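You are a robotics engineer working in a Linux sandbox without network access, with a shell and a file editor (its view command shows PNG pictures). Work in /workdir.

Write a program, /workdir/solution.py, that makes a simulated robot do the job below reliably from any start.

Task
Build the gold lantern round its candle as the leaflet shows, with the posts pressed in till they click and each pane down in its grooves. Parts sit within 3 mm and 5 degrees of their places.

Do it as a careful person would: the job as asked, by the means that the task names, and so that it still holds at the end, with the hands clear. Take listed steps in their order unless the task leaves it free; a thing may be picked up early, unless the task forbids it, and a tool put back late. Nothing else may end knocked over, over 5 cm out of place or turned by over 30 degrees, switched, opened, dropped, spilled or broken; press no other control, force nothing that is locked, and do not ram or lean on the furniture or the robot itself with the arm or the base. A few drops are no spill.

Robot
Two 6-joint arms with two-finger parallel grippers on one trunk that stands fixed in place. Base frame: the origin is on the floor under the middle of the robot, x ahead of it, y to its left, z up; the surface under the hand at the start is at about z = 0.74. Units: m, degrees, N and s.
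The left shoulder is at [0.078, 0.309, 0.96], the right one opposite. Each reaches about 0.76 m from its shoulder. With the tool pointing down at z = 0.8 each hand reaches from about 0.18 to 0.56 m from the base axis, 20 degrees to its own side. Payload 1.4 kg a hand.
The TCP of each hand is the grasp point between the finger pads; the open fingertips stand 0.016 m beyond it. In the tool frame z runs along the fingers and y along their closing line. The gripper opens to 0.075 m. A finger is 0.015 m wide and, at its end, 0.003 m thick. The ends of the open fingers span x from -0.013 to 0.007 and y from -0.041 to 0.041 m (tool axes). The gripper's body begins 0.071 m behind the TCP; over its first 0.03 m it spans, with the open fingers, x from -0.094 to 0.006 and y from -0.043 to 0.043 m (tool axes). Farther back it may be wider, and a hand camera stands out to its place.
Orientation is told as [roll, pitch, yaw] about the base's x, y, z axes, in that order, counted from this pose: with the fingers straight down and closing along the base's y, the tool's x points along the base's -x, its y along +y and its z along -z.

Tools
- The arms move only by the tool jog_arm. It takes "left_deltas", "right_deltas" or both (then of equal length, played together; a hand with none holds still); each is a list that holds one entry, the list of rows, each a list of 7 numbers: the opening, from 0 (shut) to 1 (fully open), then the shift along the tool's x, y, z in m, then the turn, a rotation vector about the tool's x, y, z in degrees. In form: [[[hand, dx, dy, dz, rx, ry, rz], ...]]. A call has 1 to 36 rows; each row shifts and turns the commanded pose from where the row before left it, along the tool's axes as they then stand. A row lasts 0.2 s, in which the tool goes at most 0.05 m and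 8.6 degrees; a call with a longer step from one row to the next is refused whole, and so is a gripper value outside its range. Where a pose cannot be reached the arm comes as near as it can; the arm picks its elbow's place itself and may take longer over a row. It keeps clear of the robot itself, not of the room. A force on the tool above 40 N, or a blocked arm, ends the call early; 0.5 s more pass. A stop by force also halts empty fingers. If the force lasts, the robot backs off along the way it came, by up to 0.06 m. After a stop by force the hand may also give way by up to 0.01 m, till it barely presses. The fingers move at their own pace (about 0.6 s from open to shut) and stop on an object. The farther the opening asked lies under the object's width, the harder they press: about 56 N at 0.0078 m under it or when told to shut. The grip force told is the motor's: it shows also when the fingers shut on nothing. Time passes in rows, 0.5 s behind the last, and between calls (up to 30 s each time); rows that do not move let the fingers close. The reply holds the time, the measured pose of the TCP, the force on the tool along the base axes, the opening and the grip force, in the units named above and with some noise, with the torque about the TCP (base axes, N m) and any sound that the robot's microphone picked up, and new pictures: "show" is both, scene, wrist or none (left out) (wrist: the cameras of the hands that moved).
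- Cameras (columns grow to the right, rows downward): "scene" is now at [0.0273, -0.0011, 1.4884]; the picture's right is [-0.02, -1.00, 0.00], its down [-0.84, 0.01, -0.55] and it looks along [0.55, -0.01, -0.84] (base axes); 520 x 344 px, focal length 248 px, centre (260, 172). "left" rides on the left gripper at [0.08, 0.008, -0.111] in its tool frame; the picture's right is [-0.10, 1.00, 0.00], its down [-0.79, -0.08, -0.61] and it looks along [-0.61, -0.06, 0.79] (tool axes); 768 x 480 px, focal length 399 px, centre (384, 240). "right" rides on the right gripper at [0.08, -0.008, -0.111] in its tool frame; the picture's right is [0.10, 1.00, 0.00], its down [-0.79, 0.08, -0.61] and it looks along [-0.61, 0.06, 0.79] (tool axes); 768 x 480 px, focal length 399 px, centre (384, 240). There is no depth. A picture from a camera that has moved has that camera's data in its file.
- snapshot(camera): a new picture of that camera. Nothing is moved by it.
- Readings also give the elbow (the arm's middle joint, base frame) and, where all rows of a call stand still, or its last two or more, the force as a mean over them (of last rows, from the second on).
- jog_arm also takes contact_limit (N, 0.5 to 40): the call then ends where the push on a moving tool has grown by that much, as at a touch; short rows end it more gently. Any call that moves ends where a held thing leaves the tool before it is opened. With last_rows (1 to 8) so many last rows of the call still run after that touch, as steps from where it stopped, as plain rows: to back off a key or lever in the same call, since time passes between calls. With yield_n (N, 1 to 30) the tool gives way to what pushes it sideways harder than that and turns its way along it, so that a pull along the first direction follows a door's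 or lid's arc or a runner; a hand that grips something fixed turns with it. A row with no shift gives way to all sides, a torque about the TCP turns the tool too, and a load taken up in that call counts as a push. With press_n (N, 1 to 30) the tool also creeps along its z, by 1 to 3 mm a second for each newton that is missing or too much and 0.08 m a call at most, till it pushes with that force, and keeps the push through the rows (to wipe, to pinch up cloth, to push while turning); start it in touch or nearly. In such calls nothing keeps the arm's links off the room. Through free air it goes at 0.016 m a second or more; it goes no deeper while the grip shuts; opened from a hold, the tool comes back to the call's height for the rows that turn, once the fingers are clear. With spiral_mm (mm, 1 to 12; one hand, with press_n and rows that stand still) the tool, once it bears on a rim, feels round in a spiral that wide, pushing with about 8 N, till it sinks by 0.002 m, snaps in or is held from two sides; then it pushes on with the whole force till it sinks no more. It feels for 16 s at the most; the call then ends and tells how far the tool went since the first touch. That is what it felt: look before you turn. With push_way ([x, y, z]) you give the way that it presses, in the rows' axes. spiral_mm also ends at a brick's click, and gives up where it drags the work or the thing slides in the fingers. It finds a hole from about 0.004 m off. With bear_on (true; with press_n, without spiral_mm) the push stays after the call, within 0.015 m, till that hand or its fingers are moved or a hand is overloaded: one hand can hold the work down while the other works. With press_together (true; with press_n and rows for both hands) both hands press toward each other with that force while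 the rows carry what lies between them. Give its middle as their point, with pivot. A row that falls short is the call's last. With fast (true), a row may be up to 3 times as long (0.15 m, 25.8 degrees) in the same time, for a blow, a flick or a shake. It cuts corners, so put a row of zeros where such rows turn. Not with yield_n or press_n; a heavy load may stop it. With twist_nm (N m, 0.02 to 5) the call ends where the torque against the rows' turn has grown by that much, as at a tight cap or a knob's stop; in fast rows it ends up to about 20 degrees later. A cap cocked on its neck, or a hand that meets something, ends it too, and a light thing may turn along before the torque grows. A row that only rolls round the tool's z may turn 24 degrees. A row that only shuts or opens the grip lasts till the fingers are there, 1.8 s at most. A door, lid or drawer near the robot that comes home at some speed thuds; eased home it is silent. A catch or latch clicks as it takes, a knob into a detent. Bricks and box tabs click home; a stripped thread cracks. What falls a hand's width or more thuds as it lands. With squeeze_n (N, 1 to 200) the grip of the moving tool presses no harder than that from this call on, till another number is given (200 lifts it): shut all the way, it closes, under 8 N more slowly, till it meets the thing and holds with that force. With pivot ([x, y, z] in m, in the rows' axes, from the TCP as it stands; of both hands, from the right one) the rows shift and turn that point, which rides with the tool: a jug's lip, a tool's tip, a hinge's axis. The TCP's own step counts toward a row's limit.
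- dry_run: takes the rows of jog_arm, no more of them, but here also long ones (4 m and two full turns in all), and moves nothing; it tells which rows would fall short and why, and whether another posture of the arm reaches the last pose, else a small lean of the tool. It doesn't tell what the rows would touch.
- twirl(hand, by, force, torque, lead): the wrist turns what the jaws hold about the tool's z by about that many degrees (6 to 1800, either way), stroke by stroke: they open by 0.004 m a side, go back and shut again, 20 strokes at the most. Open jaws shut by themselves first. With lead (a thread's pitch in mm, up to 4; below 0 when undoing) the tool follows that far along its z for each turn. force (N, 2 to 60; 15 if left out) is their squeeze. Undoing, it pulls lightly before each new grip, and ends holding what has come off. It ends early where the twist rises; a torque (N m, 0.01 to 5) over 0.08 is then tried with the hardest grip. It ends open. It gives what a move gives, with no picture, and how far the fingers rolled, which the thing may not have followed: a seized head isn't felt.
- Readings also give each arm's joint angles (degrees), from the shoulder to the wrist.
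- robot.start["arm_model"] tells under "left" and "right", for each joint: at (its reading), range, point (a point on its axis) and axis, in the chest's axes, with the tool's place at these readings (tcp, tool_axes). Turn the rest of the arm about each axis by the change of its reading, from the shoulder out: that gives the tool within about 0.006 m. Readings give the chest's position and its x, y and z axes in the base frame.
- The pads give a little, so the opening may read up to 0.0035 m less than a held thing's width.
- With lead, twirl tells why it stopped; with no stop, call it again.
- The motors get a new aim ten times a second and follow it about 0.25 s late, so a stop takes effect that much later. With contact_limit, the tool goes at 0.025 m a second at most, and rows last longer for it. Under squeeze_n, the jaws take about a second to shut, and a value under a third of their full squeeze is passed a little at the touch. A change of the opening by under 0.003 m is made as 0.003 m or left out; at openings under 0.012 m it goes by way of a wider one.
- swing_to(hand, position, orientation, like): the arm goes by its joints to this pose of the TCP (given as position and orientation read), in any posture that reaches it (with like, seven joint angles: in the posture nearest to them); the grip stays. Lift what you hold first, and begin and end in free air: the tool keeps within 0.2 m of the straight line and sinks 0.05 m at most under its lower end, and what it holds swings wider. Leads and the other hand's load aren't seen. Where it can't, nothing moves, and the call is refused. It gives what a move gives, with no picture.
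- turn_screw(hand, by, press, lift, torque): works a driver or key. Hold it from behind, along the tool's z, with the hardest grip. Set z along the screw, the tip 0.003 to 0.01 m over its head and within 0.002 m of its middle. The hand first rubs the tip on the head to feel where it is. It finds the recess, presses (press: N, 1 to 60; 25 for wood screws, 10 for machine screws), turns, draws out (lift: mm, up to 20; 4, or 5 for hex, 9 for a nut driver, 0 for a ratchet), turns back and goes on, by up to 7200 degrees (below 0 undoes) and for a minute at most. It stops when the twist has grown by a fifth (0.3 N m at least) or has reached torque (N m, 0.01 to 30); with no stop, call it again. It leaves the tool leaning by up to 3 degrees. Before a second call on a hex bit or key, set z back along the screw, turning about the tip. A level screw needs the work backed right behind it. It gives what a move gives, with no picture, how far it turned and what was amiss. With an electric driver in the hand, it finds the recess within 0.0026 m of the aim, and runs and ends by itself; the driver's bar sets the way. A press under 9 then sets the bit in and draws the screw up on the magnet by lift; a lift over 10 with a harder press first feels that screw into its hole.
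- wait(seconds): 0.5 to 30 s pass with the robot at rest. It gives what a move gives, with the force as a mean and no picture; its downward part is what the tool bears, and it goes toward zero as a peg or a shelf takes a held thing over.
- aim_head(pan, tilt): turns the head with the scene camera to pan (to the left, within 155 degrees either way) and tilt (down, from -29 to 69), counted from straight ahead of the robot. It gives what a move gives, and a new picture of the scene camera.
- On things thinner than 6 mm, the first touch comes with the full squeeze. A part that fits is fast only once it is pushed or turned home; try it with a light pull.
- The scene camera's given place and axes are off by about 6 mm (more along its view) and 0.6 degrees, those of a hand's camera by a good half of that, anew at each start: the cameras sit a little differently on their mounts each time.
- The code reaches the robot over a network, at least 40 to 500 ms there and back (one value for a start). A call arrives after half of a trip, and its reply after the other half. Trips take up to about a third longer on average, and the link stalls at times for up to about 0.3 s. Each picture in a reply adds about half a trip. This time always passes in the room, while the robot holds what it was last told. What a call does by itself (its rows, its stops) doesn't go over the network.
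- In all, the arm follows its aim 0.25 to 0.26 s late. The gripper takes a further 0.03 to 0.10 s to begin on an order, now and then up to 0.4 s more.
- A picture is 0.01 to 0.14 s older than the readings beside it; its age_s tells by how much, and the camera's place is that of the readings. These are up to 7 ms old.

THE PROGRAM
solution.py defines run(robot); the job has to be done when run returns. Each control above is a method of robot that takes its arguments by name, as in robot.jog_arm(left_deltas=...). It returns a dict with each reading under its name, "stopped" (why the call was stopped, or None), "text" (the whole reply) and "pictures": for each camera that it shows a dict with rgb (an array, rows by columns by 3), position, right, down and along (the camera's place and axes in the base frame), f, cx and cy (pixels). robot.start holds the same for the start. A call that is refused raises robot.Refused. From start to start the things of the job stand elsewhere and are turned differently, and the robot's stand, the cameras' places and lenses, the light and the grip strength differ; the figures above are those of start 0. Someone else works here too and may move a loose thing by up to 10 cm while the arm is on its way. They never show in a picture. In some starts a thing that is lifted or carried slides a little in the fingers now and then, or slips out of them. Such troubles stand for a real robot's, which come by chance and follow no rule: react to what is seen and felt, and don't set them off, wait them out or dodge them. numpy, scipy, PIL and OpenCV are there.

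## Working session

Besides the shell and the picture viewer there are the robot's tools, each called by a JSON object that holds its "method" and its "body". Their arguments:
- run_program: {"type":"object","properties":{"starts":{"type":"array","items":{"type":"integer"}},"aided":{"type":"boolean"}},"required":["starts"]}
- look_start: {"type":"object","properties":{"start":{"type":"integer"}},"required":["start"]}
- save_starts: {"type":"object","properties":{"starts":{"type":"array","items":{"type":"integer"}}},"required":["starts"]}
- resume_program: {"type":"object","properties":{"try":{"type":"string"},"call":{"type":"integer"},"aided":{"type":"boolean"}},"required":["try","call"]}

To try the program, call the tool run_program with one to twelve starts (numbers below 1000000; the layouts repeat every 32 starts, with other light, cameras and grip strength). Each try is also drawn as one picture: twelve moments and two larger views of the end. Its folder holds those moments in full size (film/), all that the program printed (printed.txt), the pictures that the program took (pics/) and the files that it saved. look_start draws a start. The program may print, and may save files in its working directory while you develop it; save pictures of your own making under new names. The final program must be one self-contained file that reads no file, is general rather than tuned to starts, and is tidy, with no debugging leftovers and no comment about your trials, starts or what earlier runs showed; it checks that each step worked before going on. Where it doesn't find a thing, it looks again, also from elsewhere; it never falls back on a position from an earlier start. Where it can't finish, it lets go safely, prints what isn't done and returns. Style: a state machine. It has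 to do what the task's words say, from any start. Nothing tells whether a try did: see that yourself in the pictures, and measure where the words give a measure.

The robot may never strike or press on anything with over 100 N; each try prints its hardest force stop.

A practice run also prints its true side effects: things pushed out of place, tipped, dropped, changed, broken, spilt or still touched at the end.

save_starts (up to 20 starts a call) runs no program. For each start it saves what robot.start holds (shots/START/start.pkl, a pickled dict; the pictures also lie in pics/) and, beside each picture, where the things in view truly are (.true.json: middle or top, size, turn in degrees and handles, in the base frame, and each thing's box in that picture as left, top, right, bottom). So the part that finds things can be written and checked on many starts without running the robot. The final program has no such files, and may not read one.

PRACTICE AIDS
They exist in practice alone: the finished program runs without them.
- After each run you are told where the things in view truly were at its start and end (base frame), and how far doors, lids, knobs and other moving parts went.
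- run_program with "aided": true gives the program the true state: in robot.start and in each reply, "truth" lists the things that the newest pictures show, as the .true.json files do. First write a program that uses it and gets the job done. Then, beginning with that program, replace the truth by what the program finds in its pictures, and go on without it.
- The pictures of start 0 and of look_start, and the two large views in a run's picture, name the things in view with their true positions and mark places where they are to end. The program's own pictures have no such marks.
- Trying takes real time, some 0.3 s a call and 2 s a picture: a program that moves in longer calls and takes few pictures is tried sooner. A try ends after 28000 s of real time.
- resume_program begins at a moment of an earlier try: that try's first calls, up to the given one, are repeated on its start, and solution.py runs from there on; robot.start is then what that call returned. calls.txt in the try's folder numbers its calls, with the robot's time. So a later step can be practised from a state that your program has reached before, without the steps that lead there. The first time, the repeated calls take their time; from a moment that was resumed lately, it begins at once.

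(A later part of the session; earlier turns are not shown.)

```bash
cd /workdir && cat src/32_search.py src/40_arm.py src/44_route.py
```

```text
# --------------------------------------------------------------------------
# Searching the whole table for a thing by its colours
# --------------------------------------------------------------------------
CELL = 0.004
SEARCH_X, SEARCH_Y = np.arange(0.05, 0.98, CELL), np.arange(-0.74, 0.74, CELL)


def ramp(values, zero, one):
    return np.clip((values - zero) / (one - zero), 0, 1)


def colour_maps(view):
    """How gold, wooden, pink or cream each pixel is, judged against the table."""
    spots = np.array([(x, y, TABLE) for x in np.arange(0.26, 0.62, 0.01) for y in np.arange(-0.4, 0.4, 0.01)])
    pixels = view.pixels(carry(inv(view.camera.pose()), spots))
    pixels = pixels[view.inside(pixels)]
    tints = sample(view.tints, pixels[None])[0] if len(pixels) > 50 else view.tints[::9, ::9].reshape(-1, 3)
    tints = tints[tints[:, 2] >= np.percentile(tints[:, 2], 90) - 0.9]
    table = np.median(tints[tints[:, 0] <= np.median(tints[:, 0])], 0)
    warm, rosy, light = cv2.split(view.tints - table)
    gold = ramp(rosy, -0.15, -0.3) * ramp(warm, 0.35, 0.6)
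    pink = ramp(rosy, 0.0, 0.08) * ramp(warm, 0.12, 0.28)
    wood = ramp(warm, 0.28, 0.42) * (1 - gold) * (1 - pink)
    cream = ramp(light, 0.15, 0.4) * ramp(warm, 0.08, 0.16) * ramp(warm, 0.5, 0.35)
    bare = ramp(np.abs(warm), 0.25, 0.15) * ramp(light, -0.9, -0.6)
    return {"gold": gold, "pink": pink, "wood": wood, "cream": cream, "tinted": ramp(warm, 0.15, 0.35), "bare": bare}


def table_edge(view):
    """How near the robot the table is seen to reach."""
    xs, ys = np.arange(0.36, 0.19, -0.003), np.arange(-0.4, 0.4, 0.005)
    spots = lattice(xs, ys, [TABLE]).reshape(len(xs), -1, 3)
    bare = sample(colour_maps(view)["bare"], view.pixels(carry(inv(view.camera.pose()), spots))).mean(1)
    return xs[np.append(bare[:-1] > 0.2, False).argmin()]


def colour_pattern(kind):
    """Groups of points (mm) on and round a thing, each with a colour and a
    weight, which is negative where that colour should not be."""
    ball = lattice((-6, 6), (-6, 6), (58,))
    if kind == "base":
        return [("gold", 0.5, border(56, 56, 20, 28)), ("gold", 0.5, lattice((-30, 0, 30), (-30, 0, 30), (20,))),
                ("gold", -0.7, border(78, 78, 10, 30)), ("pink", -1.0, ball)]
    if kind == "roof":
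        return [("gold", 0.6, border(54, 54, 12, 27)), ("pink", 0.4, ball), ("gold", -0.7, border(74, 74, 5, 30))]
    if kind == "candle":
        return [("cream", 1.0, np.vstack([round_points(11, z, 6) for z in (40, 60)])),
                ("cream", -1.0, round_points(45, 40, 16))]
    if kind == "post":
        return [("gold", 1.0, lattice((0,), (0,), range(0, 121, 12))),
                ("gold", -0.9, lattice((-20, 20), (-20, 20), range(0, 121, 24)))]
    if kind == "pane":
        return [("pink", 1.0, lattice((-30, -10, 10, 30), (0,), range(12, 110, 19))),
                ("tinted", -0.7, lattice((-55, 55), (0,), range(0, 121, 24))),
                ("tinted", -0.3, lattice((-30, 0, 30), (0,), (-12, 130)))]
    half_x, half_y, height = {"post block": (115, 28, 20), "pane block": (55, 95, 26)}[kind]
    return [("tinted", 0.5, border(half_x - 8, half_y - 8, height, 25)),
            ("wood", 0.5, border(half_x - 8, half_y - 8, height, 25)),
            ("wood", -0.7, border(half_x + 12, half_y + 12, height / 2, 25))]


def colour_search(view, pattern, yaws, count):
    """The likeliest places on the table for a pattern: (score, x, y, yaw)."""
    maps, back, layers = colour_maps(view), inv(view.camera.pose()), {}
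    grid = np.stack(np.meshgrid(SEARCH_X, SEARCH_Y, [TABLE], indexing="ij"), -1)[:, :, 0]
    pad = int(0.15 / CELL)
    rows, columns = len(SEARCH_X) - 2 * pad, len(SEARCH_Y) - 2 * pad
    scores = np.zeros((len(yaws), rows, columns), np.float32)
    for colour, weight, points in pattern:
        for point in points:
            key = colour, round(point[2] / 5) * 0.005
            if key not in layers:
                pixels = view.pixels(carry(back, grid + Z * key[1]))
                layers[key] = (sample(maps[colour], pixels) * view.inside(pixels)).astype(np.float32)
            for score, yaw in zip(scores, yaws):
                i, j = np.clip(np.rint((rot(Z * yaw) @ point)[:2] / 1000 / CELL).astype(int), -pad, pad) + pad
                score += layers[key][i:i + rows, j:j + columns] * (weight / len(points))
    found = []
    for _ in range(count):
        k, i, j = np.unravel_index(scores.argmax(), scores.shape)
        found.append((float(scores[k, i, j]), SEARCH_X[i + pad], SEARCH_Y[j + pad], yaws[k]))
        scores[:, max(i - 10, 0):i + 11, max(j - 10, 0):j + 11] = -1
    return found


# --------------------------------------------------------------------------
# An arm: where it truly is, and how to move it
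# --------------------------------------------------------------------------
FULL_OPENING = 0.075
SAG = np.array([0, 0.07, 0.03, 0.6, 0.6, 0])
STIFFNESS = np.radians([80, 80, 80, 10, 10, 10])
PLAY = doubt(0.9, 0.9, 0.3, 0.3)


class Trouble(Exception):
    """A step did not work out."""


def distance(A, B):
    """How far apart poses are, a turn counting as it would at 0.2 m."""
    cosine = ((A[..., :3, :3] * B[..., :3, :3]).sum((-1, -2)) - 1) / 2
    return np.linalg.norm(A[..., :3, 3] - B[..., :3, 3], axis=-1) + 0.2 * np.arccos(np.clip(cosine, -1, 1))


def miss(A, B):
    """How far a part is from a pose. Sideways counts most."""
    x, y, z, *turn = offset(inv(B) @ A)
    return norm([x, y, z / 2, *np.multiply(turn, 0.6)]) / 1000


class Arm(Node):
    """The estimated values are the joints' offsets and sag, the shift and lean
    of the arm's foot, and some play at the tool that changes as the arm moves."""

    def __init__(self, robot, belief, side):
        super().__init__(belief, np.r_[1.2, 1.2, 1.2, 2.5, 2.5, 2.5, 0, 0.07, 0.1, 0.4, 0.6, 0, 8, 8, 8, 1, 1, 0, PLAY])
        self.robot, self.side = robot, side
        self.halted, self.clicks, self.weight = None, 0, 0.0
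        self.handling, self.source, self.lifted = None, None, None
        self.play = slice(self.slots.stop - 6, self.slots.stop)
        self.hear(robot.start)
        self.aim, self.lead, self.asked_opening = self.read, np.eye(4), min(self.opening, FULL_OPENING)
        twist = self.slope()
        belief.expect_small((twist[:3] + np.cross(twist[3:].T, self.point()).T) * 1000, 6.0)
        picture = robot.start["pictures"][side]
        self.told_mount = inv(self.read) @ camera_pose(picture)
        self.camera = Node(belief, np.zeros(6), self.true_mount(picture))
        self.camera.parent = self

    def true_mount(self, picture):
        """The camera's place on the hand, from where it sees the fingers."""
        belief = Belief()
        nominal = pose(self.told_mount[:3, :3], (0.0805, 0.008 * SIDES[self.side], -0.1105))
        camera = Node(belief, doubt(4, 4, 0.3, 0.3), nominal)
        fingers = Thing(belief, "fingers", gripper_shape(self.side, self.opening)[1])
        fit = fit_edges(belief, [View(picture, camera)], [fingers], list)
        return camera.pose() if fit.share() > 0.6 else nominal

    def hear(self, reply):
        R = Rotation.from_euler("xyz", reply[self.side + "_orientation"], degrees=True).as_matrix()
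        self.read = pose(R, reply[self.side + "_position"]) @ DOWN
        self.opening = reply[self.side + "_opening"]

    def view(self):
        picture = self.robot.snapshot(camera=self.side)["pictures"][self.side]
        self.read = camera_pose(picture) @ inv(self.told_mount)
        self.belief.loosen(self.play, PLAY * 0.2)
        return View(picture, self.camera)

    def joints(self):
        return joint_angles(self.side, self.read)[0]

    def frames(self, q, x=None):
        """The true frames for joint readings."""
        x = self.belief.x[self.slots] if x is None else x
        bent = q + x[:6] + (SAG + x[6:12]) * weight_torques(self.side, q)
        frames = about(arm_foot(self.side), nudge(x[12:18])) @ arm_frames(self.side, bent)
        frames[:, 6] = frames[:, 6] @ nudge(x[18:])
        return frames

    def balls(self):
        return shunned(arm_balls(self.frames(self.joints()), self.opening))

    def relative(self, x):
        key = self.read.tobytes() + x.tobytes()
        if getattr(self, "key", None) != key:
            self.key, self.tool = key, self.frames(self.joints(), x)[0, 6]
        return self.tool

    def joints_for(self, goals):
        """The joint readings at which the tool is truly at these poses."""
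        q = joint_angles(self.side, goals)
        for _ in range(3):
            q = joint_angles(self.side, arm_frames(self.side, q)[:, 6] @ np.linalg.inv(self.frames(q)[:, 6]) @ goals)
        return q

    def rows(self, chain):
        return [[self.asked_opening / FULL_OPENING] + (offset(inv(a) @ b) / np.repeat([1000, 1], 3)).tolist()
                for a, b in zip(chain, chain[1:])]

    def allowed(self, aims):
        """Whether the robot would follow these commands."""
        rows = self.rows([self.aim] + list(aims)[::-(len(aims) // 36 + 1)][::-1])
        return "fall short" not in self.robot.dry_run(**{self.side + "_deltas": [rows]})["text"]

    def send(self, aims, step=0.045):
        """Command these poses in turn, in rows no longer than step."""
        before, chain = self.joints(), [self.aim]
        for aim in aims:
            start = chain[-1]
            count = int(max(distance(start, aim) / step, norm(offset(inv(start) @ aim)[3:]) / 8.3)) + 1
            chain += [blend(start, aim, (k + 1) / count) for k in range(count)]
        rows = self.rows(chain)
        for first in range(0, len(rows), 36):
            reply = self.robot.jog_arm(**{self.side + "_deltas": [rows[first:first + 36]]})
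            self.hear(reply)
            self.clicks += "snap" in reply["text"]
            self.aim = chain[min(first + 36, len(rows))]
            self.halted = reply["stopped"] or ("out of reach" if "out of reach" in reply["text"] else None)
            if self.halted:
                self.aim, self.lead = self.read, np.eye(4)
                break
        keep = 0.95 * np.exp(-norm(self.joints() - before) / 40)
        self.belief.loosen(self.play, PLAY * np.sqrt(1 - keep ** 2), keep)

    def bent(self, q, push):
        """The posture to command so that the soft joints, at the readings q, bear the load and push down."""
        frames = arm_frames(self.side, q)
        return q + joint_torques(self.side, frames, frames[:, 6, :3, 3], Z * (self.weight - push)) / STIFFNESS

    def aims_for(self, q, push=0.0):
        return arm_frames(self.side, self.bent(q, push))[:, 6]

    def move(self, goal, step=0.012):
        """Go straight to a true pose. The command leads it by what friction has asked for lately."""
        q = self.joints_for(goal)
        if joint_room(q[0]) < -5:
            raise Trouble(f"the {self.side} arm cannot reach there")
        self.send(self.lead @ self.aims_for(q), step)
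        if self.halted:
            raise Trouble(f"the {self.side} arm was halted: {self.halted}")

    def steer(self, goal, step=0.008):
        """Move, and learn from the miss for the next move."""
        self.move(goal, step)
        self.lead = blend(np.eye(4), goal @ inv(self.pose()), 0.5) @ self.lead

    def settle(self, goal, tolerance, part=np.eye(4)):
        """Steer till a part, given in the tool's frame, is close enough to where it should be."""
        for _ in range(8):
            if miss(self.pose() @ part, goal @ part) < tolerance:
                break
            self.steer(goal)

    def relax(self):
        """Stop pushing."""
        self.lead, aims = np.eye(4), self.aims_for(self.joints())
        if distance(self.aim, aims[0]) > 0.003:
            self.send(aims, 0.02)

    def holds(self, width):
        return max(0.0015, width - 0.004) < self.opening < width + 0.002

    def grip(self, opening):
        self.asked_opening = min(opening, FULL_OPENING)
        self.send([self.aim] * 2)


# --------------------------------------------------------------------------
# Routes through free air
# --------------------------------------------------------------------------
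def way_points(side, ends, random):
    """Ever more postures to go by: none, those over and behind both ends, then random ones round the way."""
    yield ends[:0]
    lengths = np.arange(0.03, 0.17, 0.03) + random.uniform(-0.01, 0.01)
    yield joint_angles(side, [tool for T in arm_frames(side, ends)[:, 6] for k in lengths
                              for tool in (shift(z=k) @ T, T @ shift(z=-k / 2))])
    for count in (25, 60, 120):
        q = ends[0] + (ends[1] - ends[0]) * random.choice([0, 0.1, 0.3, 0.5, 0.7, 0.9, 1], (count, 1))
        scatter = random.normal(size=(count, 6)) * random.uniform(0.2, 1.2, (count, 1))
        tools = arm_frames(side, q)[:, 6]
        tools[:, :3, 3] += np.c_[scatter[:, :2], np.abs(scatter[:, 2])] * 0.07
        yield np.vstack([q + scatter * [10, 22, 22, 25, 12, 12], joint_angles(side, tools)])


def find_route(arm, goal, obstacles, opening, load, margin, random):
    """Legs that lead from the arm's posture to the goal with a margin to everything, or None.
    A leg is closely spaced joint readings and the gap at each. A load is kept low, over the table."""
    ends = np.array([arm.joints(), goal])
    frames = arm.frames(ends)
    end_balls, end_tools = arm_balls(frames, opening, load), frames[:, 6]
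    end_gaps = obstacles.gaps(end_balls) - 0.001
    extent = (np.abs(end_balls[..., :2]) + end_balls[..., 3:]).max((0, 1))
    bounds = np.maximum(extent + 0.015, (0.53, 0.56))
    nearest = min(end_tools[:, 0, 3].min() - 0.015, 0.34) if load else 0.0

    def check(q):
        frames = arm.frames(q)
        rows = arm_balls(frames, opening, load)
        gaps = obstacles.gaps(rows)
        needed = np.minimum(margin, (end_gaps + 0.2 * distance(frames[:, 6, None], end_tools)).min(1))
        within = (np.abs(rows[..., :2]) + rows[..., 3:] < bounds).all((1, 2)) & (frames[:, 6, 0, 3] > nearest)
        return gaps, (gaps >= needed) & within

    def leg(a, b):
        q = np.linspace(a, b, int(np.abs(b - a) @ [0.6, 0.6, 0.5, 0.4, 0.4, 0.2] / 0.45) + 2)[1:]
        if check(q[::len(q) // 8 + 1])[1].all():
            gaps, free = check(q)
            return (q, gaps) if free.all() else None

    nodes, tried = ends, {}
    for extra in way_points(arm.side, ends, random):
        extra = np.vstack([ends, extra[joint_room(extra) > 1]])
        nodes = np.vstack([nodes, extra[2:][check(extra)[1][2:]]])
        tools = arm.frames(nodes)[:, 6]
        heights = np.maximum(tools[:, 2, 3] - end_tools[:, 2, 3].min(), 0) * bool(load)
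        costs = distance(tools[:, None], tools) * (1 + 4 * (heights[:, None] + heights)) + 0.03
        for (a, b), found in tried.items():
            costs[a, b] = costs[a, b] if found else 99
        for _ in range(200):
            lengths, before = dijkstra(costs, indices=0, return_predecessors=True)
            if lengths[1] > 50:
                break
            order = [1]
            while order[0]:
                order.insert(0, before[order[0]])
            for a, b in zip(order, order[1:]):
                if (a, b) not in tried:
                    tried[a, b] = leg(nodes[a], nodes[b])
                if not tried[a, b]:
                    costs[a, b] = 99
                    break
            else:
                return [tried[pair] for pair in zip(order, order[1:])]
    return None


def paced(arm, legs):
    """Poses to command, one a row: slower at corners and where the gap is small."""
    aims = [arm.aim]
    for q, gaps in legs:
        tools = arm.aims_for(q)
        left = np.minimum(distance(tools, aims[-1]), distance(tools, tools[-1]))
        steps = np.clip(np.minimum(gaps, 0.012 + 0.7 * left), 0.008, 0.04)
        for k, T in enumerate(tools):
            ahead = tools[min(k + 1, len(tools) - 1)]
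            turn = norm(rotvec(aims[-1][:3, :3].T @ ahead[:3, :3]))
            if k == len(tools) - 1 or distance(aims[-1], ahead) > steps[k] or turn > 8:
                aims.append(T)
    return aims[1:]
```

```bash
cd /workdir && cat src/48_bench.py src/52_plan.py
```

```text
# --------------------------------------------------------------------------
# The bench: all things, and keeping track of them
# --------------------------------------------------------------------------
POST_HOLES = [shift(x, 0, 0.02) for x in (-0.09, -0.03, 0.03, 0.09)]
PANE_SLOTS = [shift(0, y, 0.006) for y in (-0.075, -0.025, 0.025, 0.075)]
SLIDING, SWIVELLING = np.array([1, 0, 1, 0, 0.6, 0]), np.array([0.5, 0, 0.5, 0.6, 0.6, 0.6])
SLACK = {"post": SLIDING, "pane": SLIDING, "candle": SLIDING, "roof": SWIVELLING, "base": SWIVELLING}
PERIODS = {"base": 90, "roof": 90, "candle": 1, "post block": 180, "pane block": 180}


class Bench:
    def __init__(self, robot):
        self.robot, self.belief = robot, Belief()
        self.random, self.troubles = np.random.default_rng(1), 0
        self.left, self.right = self.arms = [Arm(robot, self.belief, side) for side in SIDES]
        self.head, self.edge = Node(self.belief, [3.5, 3.5, 7, 0.5, 0.5, 0.5]), None
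        kinds = ["base", "roof", "post block", "pane block", "candle"] + ["post"] * 4 + ["pane"] * 4
        self.things = [Thing(self.belief, kind) for kind in kinds]
        self.base, self.roof, self.post_block, self.pane_block, self.candle = self.things[:5]
        self.posts, self.panes = self.things[5:9], self.things[9:]
        for post, hole in zip(self.posts, POST_HOLES):
            post.put(self.post_block, hole, doubt(0.3, 0.2, 0.4, 0.8))
        for pane, slot in zip(self.panes, PANE_SLOTS):
            pane.put(self.pane_block, slot, [0.7, 0.4, 0.2, 0.6, 0.2, 0.4])

    def other(self, arm):
        return self.right if arm is self.left else self.left

    def whim(self, shape=None):
        """Random extra costs, so that what has led to trouble is not simply done again."""
        return self.random.uniform(0, 0.2 * min(self.troubles, 4), shape)

    def placed(self):
        return [thing for thing in self.things if thing.placed()]

    def family(self, head):
        """A thing or an arm's load, with all that rides on it."""
        members = [head] if isinstance(head, Thing) else []
        for thing in self.things:
            if thing.parent is head and thing.known:
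                members += self.family(thing)
        return members

    def support(self, head, seen, missing):
        """How many more of a family showed than failed to."""
        return sum((thing in seen) - (thing in missing) for thing in self.family(head))

    def load(self, arm):
        return [moved_balls(inv(arm.pose()) @ thing.pose(), BALLS[thing.kind]) for thing in self.family(arm)]

    def obstacles(self, arm, without=(), other_arm=True):
        things = [(thing.kind, thing.pose()) for thing in self.placed()
                  if thing not in without and thing not in self.family(arm)]
        return Obstacles(things, self.other(arm).balls() if other_arm else (), side=arm.side)

    def clutter(self, without):
        """All but some things, as obstacles to what stands on the table."""
        return Obstacles([(thing.kind, thing.pose()) for thing in self.placed() if thing not in without], table=False)

    def on_table(self, rows):
        """Whether sets of balls lie wholly behind the table's near edge."""
        return (rows[..., 0] - rows[..., 3]).min(-1) > self.edge + 0.005

    def screens(self):
        screens = [(PLATFORM_SHAPE, PLATFORM, 0.005)]
        for arm in self.arms:
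            frames = arm.frames(arm.joints())[0]
            screens.append((gripper_shape(arm.side, arm.opening)[0], frames[6], 0.001))
            screens += [(shape, frames[link], 0.0) for link, shape in LIMB_SHAPES.items()]
        return screens

    def scene_view(self, pan=0):
        self.robot.aim_head(pan=pan, tilt=52)
        picture = self.robot.snapshot(camera="scene")["pictures"]["scene"]
        self.head.local = camera_pose(picture)
        return View(picture, self.head, noise=2.0)

    def fit(self, views, things=None):
        return fit_edges(self.belief, views, self.placed() if things is None else things, self.screens)

    def judge(self, views):
        """Fit the belief to views. Gives the things that are seen where they are
        believed to be, and those that should show but do not."""
        def poor(fit):
            return [thing for thing in fit.met if fit.count(thing) >= 25 and fit.share(thing) < 0.55]

        saved, things = self.belief.save(), self.placed()
        fit = self.fit(views)
        suspects, missing, astray = poor(fit), [], fit.share() < 0.55
        for _ in range(2):
            if not poor(fit):
                break
            self.belief.restore(saved)
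            for thing in suspects:
                thing.loosen(self.stray(thing) * (thing not in missing))
            for arm in self.arms:
                looking = any(view.camera is arm.camera for view in views)
                self.belief.loosen(arm.play, PLAY * 4 * (astray and looking or any(t.parent is arm for t in suspects)))
            fit = self.fit(views, [thing for thing in things if thing not in missing])
            missing += poor(fit)
        if poor(fit) or fit.share() < 0.55:
            self.belief.restore(saved)
            return [], missing
        return [thing for thing in fit.met if fit.count(thing) >= 20 and fit.share(thing) >= 0.55], missing

    @staticmethod
    def stray(thing):
        """How far a thing may have got from its place and still be fitted."""
        if thing.parent is ROOM:
            return np.maximum(thing.sigma, doubt(7, 0, 0, 5))
        return SLACK[thing.kind] * 7 if isinstance(thing.parent, Arm) else doubt(1, 3, 1.5, 1.5)

    def look(self, *arms):
        return self.judge([arm.view() for arm in arms])

    def route(self, arm, goal):
        """Commands that take the tool to a true pose, clear of everything; None if there are none."""
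        q, obstacles = arm.joints_for(goal), self.obstacles(arm)
        opening = arm.opening if self.family(arm) else max(arm.opening, arm.asked_opening)
        for margin, wary in ((0.025, 0.0), (0.014, 0.0), (0.014, 0.02), (0.007, 0.0), (0.007, 0.01)):
            obstacles.balls = self.other(arm).balls() + [0, 0, 0, wary]
            legs = find_route(arm, q[0], obstacles, opening, self.load(arm), margin, self.random)
            if legs and arm.allowed(paced(arm, legs)):
                return paced(arm, legs)
        return None

    def travel(self, arm, *goals):
        """Go to the first of these poses that there is a way to."""
        for goal in goals:
            aims = joint_room(arm.joints_for(goal)[0]) > (-5 if goal is goals[-1] else 3) and self.route(arm, goal)
            if aims:
                arm.lead = np.eye(4)
                arm.send(aims)
                if arm.halted or distance(arm.pose(), goal) > 0.03:
                    raise Trouble(f"the {arm.side} arm did not get there: {arm.halted}")
                return
        raise Trouble(f"the {arm.side} arm has no free way")

    def park(self, arm):
        """Take a hand aside; with a load, back to where it lifted that."""
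        s = SIDES[arm.side]
        goal = arm.lifted if self.family(arm) else tool_pose((0.27, 0.40 * s, 1.03), 15 * s, 20)
        if distance(arm.pose(), goal) > 0.03:
            self.travel(arm, goal)

    def pattern(self, thing):
        riders = [rider for rider in self.family(thing)[1:] if rider.kind in ("post", "pane")]
        own = 0.5 if riders else 1.0
        groups = [(colour, weight * own, points) for colour, weight, points in colour_pattern(thing.kind)]
        for rider in riders:
            colour, weight, points = colour_pattern(rider.kind)[0]
            groups.append((colour, weight * 0.5 / len(riders), carry(rider.local, points / 1000) * 1000))
        return groups

    def try_poses(self, thing, views, guesses, needed):
        """Fit a thing to views from each guess (score, pose, doubt, pivot). Keeps the
        best if its score and the share of its edges that show add up to what is needed."""
        before, trials = (dict(vars(thing)), self.belief.save()), []
        for score, *guess in guesses:
            thing.put(ROOM, *guess)
            fit = self.fit(views)
            trials.append((score + fit.share(*self.family(thing)), (dict(vars(thing), misses=0), self.belief.save())))
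            self.belief.restore(before[1])
        merit, (attributes, state) = max([(needed, before)] + trials, key=lambda trial: trial[0])
        vars(thing).update(attributes)
        self.belief.restore(state)
        return merit > needed

    def search(self, thing, view):
        """Look all over the table for a thing that stands upright. Tells whether it was found."""
        family, guesses = self.family(thing), []
        yaws = np.arange(0, 360 if family[1:] else PERIODS[thing.kind], 6)
        for score, x, y, yaw in colour_search(view, self.pattern(thing), yaws, 6):
            T = standing(x, y, yaw, TABLE)
            if score > 0.45 and self.clutter(family).gaps(moved_balls(T, BALLS[thing.kind])) > -0.012:
                guesses.append((score, T, doubt(6, 0.1, 0.05, 4)))
        return self.try_poses(thing, [view], guesses, 1.45)


# --------------------------------------------------------------------------
# Choosing grips, a place to watch from, and a site for the base
# --------------------------------------------------------------------------
PAD = shift(-0.002, 0, 0.007)
SOCKETS = [spin(90 * k) @ shift(0.048, 0.048, 0.02) for k in range(4)]
GROOVES = [spin(90 * k) @ shift(0, 0.048, 0.02) for k in range(4)]
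CANDLE_PLACE, ROOF_PLACE = shift(z=0.02), shift(z=0.132)
POST_HEIGHT = 0.12
LEEWAY = 0.03
JOSTLED = doubt(0.5, 0, 0, 0.5)
WEIGHTS = {"base": 7.0, "roof": 2.3, "candle": 0.7, "post": 0.5, "pane": 0.6}


class Handling:
    """How a kind of thing is held. holds are (cost, tool pose in the thing's frame);
    the thing looks the same after a turn by period. Lengths are in m."""

    def __init__(self, holds, period, width, opening, back, lift, rise, push=0.0):
        self.costs, self.holds = (np.array(column) for column in zip(*holds))
        self.turns = turns(2, np.arange(0, 360, period))
        self.width, self.opening, self.back, self.lift, self.rise = width, opening, back, lift, rise
        self.push = push

    def tools(self, T):
        """Tool poses for each hold and each turn, with the thing at T."""
        return T @ self.turns @ self.holds[:, None]


def holds(point, yaws, tilts, best_tilt, at=PAD):
    return [(abs(tilt - best_tilt) / 60, tool_pose(point, yaw, tilt) @ inv(at)) for yaw in yaws for tilt in tilts]


HANDLING = {
    "candle": Handling(holds((0, 0, 0.045), [0], range(0, 66, 8), 16), 15, 0.04, 0.075, 0.055, 0.02, 0.025),
    "post": Handling(holds((0, 0, 0.087), [0], range(8, 56, 6), 22), 90, 0.018, 0.042, 0.055, 0.026, 0.026, 36),
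    "pane": Handling(holds((0, 0, 0.096), [0], range(-30, 46, 5), 20), 180, 0.004, 0.026, 0.047, 0.028, 0.132),
    "roof": Handling(holds((0, 0, 0.058), range(0, 90, 15), range(0, 46, 9), 18), 90, 0.028, 0.06, 0.045, 0.02, 0.026),
    "base": Handling(holds((0, 0, 0.0225), range(0, 90, 15), range(0, 41, 8), 8, shift(0.004, 0, 0.016)), 90,
                     0.05, 0.075, 0.04, 0.008, 0.008),
}

FALLEN = {
    "candle": Handling(holds((0, 0, 0.043), [0], [*range(-100, -49, 10), *range(0, 101, 6)], 16),
                       15, 0.04, 0.075, 0.045, 0.02, 0.025),
    "post": Handling(holds((0, 0, 0.085), [0], [*range(-100, -49, 10), *range(10, 101, 6)], 22, shift(-0.002, 0, 0.012)),
                     90, 0.018, 0.05, 0.04, 0.026, 0.026),
}
LYING = {"candle": pose(rot(Y * 90), (-0.03, 0, 0.02)), "post": pose(rot(Y * 90), (-0.055, 0, 0.009)),
         "pane": pose(rot(X * 90), (0, 0.058, 0.002))}


def handling_of(thing):
    if isinstance(thing.parent, Arm):
        return thing.parent.handling
    return FALLEN.get(thing.kind, HANDLING[thing.kind]) if lean_of(thing.pose()) > 15 else HANDLING[thing.kind]


def lift_of(thing):
    """How far a thing has to be lifted to come free."""
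    handling = handling_of(thing)
    return handling.rise if getattr(thing.parent, "kind", None) == "base" else handling.lift


def ease(arm, handling, T, obstacles, lift, push=0.0):
    """For each hold and turn, from 1 down to 0 or less: how well the arm reaches a thing
    at T, pushes it down, lifts it and backs off from it, clear of the obstacles."""
    tools = handling.tools(T)
    flat = tools.reshape(-1, 4, 4)
    phases = np.stack([flat, flat @ shift(z=-handling.back), shift(z=lift) @ flat], 1)
    quality = np.full(len(flat), -1.0)
    near = joint_room(joint_angles(arm.side, flat)) > -7
    if near.any():
        q = arm.joints_for(phases[near].reshape(-1, 4, 4))
        gaps = obstacles.gaps(arm_balls(arm.frames(q), handling.opening))
        quality[near] = np.minimum((joint_room(q) - 1) / 20, (gaps - 0.002) / 0.012).reshape(-1, 3).min(1)
        if push:
            q = arm.bent(q[::3], push)
            gaps = Obstacles([], table=False, side=arm.side).gaps(arm_balls(arm_frames(arm.side, q), handling.width))
            quality[near] = np.minimum(quality[near], np.minimum(joint_room(q) / 8, gaps / 0.015))
    return np.minimum(quality, 1).reshape(tools.shape[:2])


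def strain(quality):
    return np.where(quality > 0, (1 - quality) ** 2 * 2, np.inf)


def best_grip(bench, thing, goal, arms):
    """The cheapest way to take a thing to a goal: (cost, arm, tool pose in the thing's frame)."""
    handling, options = handling_of(thing), []
    for arm in arms:
        here, there = (bench.obstacles(arm, without, other_arm=False) for without in ([thing], bench.family(thing)))
        take = strain(ease(arm, handling, thing.pose(), here, lift_of(thing)))
        leave = strain(ease(arm, handling, goal, there, handling.rise, handling.push)).min(1)
        costs = take + (leave + handling.costs)[:, None] + bench.whim(take.shape)
        hold, turn = np.unravel_index(costs.argmin(), costs.shape)
        options.append((costs[hold, turn], arm, handling.turns[turn] @ handling.holds[hold]))
    return min(options, key=lambda option: option[0])


def best_turn(bench, arm, thing, goal, handling):
    """Of the poses at the goal that look alike, the easiest for a held thing, and its cost."""
    held = Handling([(0, inv(thing.pose()) @ arm.pose())], 360 / len(handling.turns), handling.width,
                    handling.opening, handling.back, handling.lift, handling.rise, handling.push)
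    costs = strain(ease(arm, held, goal, bench.obstacles(arm, other_arm=False), held.rise, held.push) * 0.9 + 0.1)[0]
    costs = costs + 0.1 * distance(held.tools(goal)[0], arm.pose())
    return held.turns[costs.argmin()], costs.min()


def best_views(bench, arm, target, points, across=None, busy=None):
    """A few tool poses from which the arm's camera sees points round a target well, if
    possible at right angles to a direction. busy gives tool poses and the load of
    the other arm, the first of them as it will stand for the picture."""
    obstacles, other = bench.obstacles(arm, other_arm=busy is None), bench.other(arm)
    screens = [(thing.shape, thing.pose(), -0.001) for thing in bench.placed() if thing.parent is not other]
    screens.append((PLATFORM_SHAPE, PLATFORM, 0.0))
    frames = other.frames(other.joints() if busy is None else other.joints_for(busy[0]))
    if busy is not None:
        obstacles.balls = shunned(arm_balls(frames, 0.045, busy[1]))
    screens += [(shape, frames[0, link], 0.0) for link, shape in LIMB_SHAPES.items()]
    screens.append((gripper_shape(other.side, other.opening)[0], frames[0, 6], 0.0))
    tools, merits = [], []
    for yaw, slope, span in itertools.product(range(-180, 180, 15), (16, 26, 37, 49, 62), (0.23, 0.28, 0.34, 0.42)):
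        way = -tool_pose((0, 0, 0), yaw, 90 - slope)[:3, 2]
        T = tool_pose((0, 0, 0), yaw, 62 - slope)
        T[:3, 3] = target + way * span - T[:3, :3] @ arm.camera.local[:3, 3]
        tools.append(T)
        merits.append((1.15 - (0 if across is None else (way @ across) ** 2)) * np.cos(np.radians(slope - 20)) / span)
    tools, merits = np.array(tools), np.array(merits) / (1 + bench.whim(len(merits)))
    near = joint_room(joint_angles(arm.side, tools)) > 8
    tools, merits = tools[near], merits[near]
    q = arm.joints_for(tools)
    rows = arm_balls(arm.frames(q), FULL_OPENING)
    inside = (np.abs(rows[..., :2]) + rows[..., 3:] < np.maximum((0.55, 0.56), np.abs(target[:2]))).all((1, 2))
    free = inside & (joint_room(q) > 4) & (obstacles.gaps(rows) > 0.018)
    own, best = gripper_shape(arm.side, FULL_OPENING)[0], [(0.0, None)] * 4
    for merit, T in sorted(zip(merits[free], tools[free]), key=lambda pair: -pair[0]):
        if merit <= best[-1][0]:
            break
        camera = T @ arm.camera.local
        seen = carry(inv(camera), points)
        shown = (np.abs(seen[:, :2]) < seen[:, 2:] * (0.9, 0.57)).all(1)
        shown &= ~hidden_by(screens + [(own, T, 0.003)], camera[:3, 3], points)
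        merit *= shown.mean() ** 2 * (1 - 0.3 * min(1, float(distance(T, arm.pose())) / 0.3))
        best = sorted(best + [(merit, T)], key=lambda pair: -pair[0])[:4]
    return [T for merit, T in best if merit > 0]


def site_cost(bench, site, movable):
    """How hard it would be to build on a base at this site; infinite if it cannot be done."""
    lantern = [("post", site @ socket) for socket in SOCKETS]
    cost = 0.0
    for arm, parts, places in ((bench.left, bench.posts, SOCKETS), (bench.right, bench.panes, GROOVES),
                               (bench.left, [bench.roof], [ROOF_PLACE])):
        handling, worst = HANDLING[parts[0].kind], 0.0
        obstacles = bench.obstacles(arm, movable + parts[:1] * (len(parts) == 1), other_arm=False)
        leave = [strain(ease(arm, handling, site @ place, obstacles, handling.rise, handling.push)).min(1)
                 for place in places]
        for part in (part for part in parts if part.placed() and part.parent is not bench.base):
            around = bench.obstacles(arm, movable + parts, other_arm=False)
            take = strain(ease(arm, handling, part.pose(), around, handling.lift)).min(1)
            if take.min() == np.inf:
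                take = handling.costs
            else:
                around.things += lantern
                take = strain(ease(arm, handling, part.pose(), around, handling.lift)).min(1)
            worst = max(worst, *[(take + place + handling.costs).min() for place in leave])
        cost += worst
    return cost


def best_site(bench, movable):
    """Where the base should stand, and the cost. Things in movable are not in the way."""
    here = standing(*bench.base.point()[:2], yaw_of(bench.base.pose()), TABLE)
    sites = np.array([standing(x, y, yaw, TABLE) for x, y, yaw in
                      lattice(np.arange(0.28, 0.45, 0.02), np.arange(-0.21, 0.1, 0.02), (-12, 3, 18))])
    sites = sites[bench.on_table(moved_balls(sites, BALLS["base"]))]
    gaps = bench.clutter(movable).gaps(moved_balls(sites, BALLS["base"]))
    guesses = np.linalg.norm(sites[:, :2, 3] - (0.33, -0.06), axis=1) * 4 + np.abs(sites[:, 1, 0] - 0.05) * 0.5
    guesses += np.where(gaps > 0.015, ramp(gaps, 0.05, 0.015) * 0.5, np.inf)
    best = (site_cost(bench, here, movable) - 0.2 + norm(here[:2, 3] - (0.33, -0.06)) * 4, here)
    for _ in range(12):
        k = guesses.argmin()
        if guesses[k] < best[0]:
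            best = min(best, (guesses[k] + site_cost(bench, sites[k], movable), sites[k]), key=lambda pair: pair[0])
        guesses[distance(sites, sites[k]) < 0.03] = np.inf
    return best


def best_draw(bench, arm, parts, goal):
    """How to draw a block nearer so that all its parts come in reach: the cost, the part
    to hold it by, the grip, and the shift. The block has to go most of the way back."""
    handle = min(parts, key=lambda part: norm(part.point()[:2] - arm_foot(arm.side)[:2]))
    block, handling = handle.parent, HANDLING[handle.kind]
    home, start, others = block.local, block.pose(), bench.clutter(bench.family(block))

    def handle_costs():
        return strain(ease(arm, handling, handle.pose(), bench.obstacles(arm, [handle], other_arm=False), 0))

    first, options = handle_costs(), [(np.inf, None, None, None)]
    inward = bearing(arm_foot(arm.side) - block.point())
    for turn, length in itertools.product((0, -20, 20, -45, 45), np.arange(LEEWAY, 0.2, 0.025)):
        way = heading(inward + turn) * length
        swept = moved_balls(np.array([pose(t=way * part) @ start for part in np.linspace(0, 1, 8)]), BALLS[block.kind])
        gaps = others.gaps(swept)
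        if gaps.min() > min(0.012, gaps[0] - 0.001) and bench.on_table(swept[-1]):
            block.local = pose(t=way) @ home
            costs = first + handle_costs() + handling.costs[:, None]
            hold, k = np.unravel_index(costs.argmin(), costs.shape)
            worst = max(best_grip(bench, part, goal, [arm])[0] for part in parts if part is not handle)
            block.local = pose(t=unit(way) * LEEWAY) @ home
            worst += min(best_grip(bench, handle, goal, [arm])[0], 4) / 4
            options.append((costs.min() / 2 + worst + 3 * length + abs(turn) / 200, handle,
                            handling.turns[k] @ handling.holds[hold], way))
            block.local = home
    return min(options, key=lambda option: option[0])


def best_rest(bench, thing, goals, arms):
    """A way to lay a fallen thing down so that it can then be taken to one of the goals:
    (cost, arm, tool pose in the thing's frame, the thing's new pose)."""
    others, now, options = bench.clutter([thing]), thing.local, [(np.inf, None, None, None)]
    for _ in range(400):
        rest = standing(*bench.random.uniform((0.28, -0.25, 0), (0.5, 0.25, 360)), TABLE) @ LYING[thing.kind]
        rows = moved_balls(rest, BALLS[thing.kind])
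        if others.gaps(rows) > 0.025 and bench.on_table(rows - [0.03, 0, 0, 0]) and len(options) < 12:
            cost, arm, hold = best_grip(bench, thing, rest, arms)
            if cost < np.inf:
                thing.local = rest @ inv(thing.pose()) @ now
                cost += min(best_grip(bench, thing, goal, arms)[0] for goal in goals) * 2
                thing.local = now
                options += [(cost, arm, hold, rest)] * bool(cost < np.inf)
    return min(options, key=lambda option: option[0])
```

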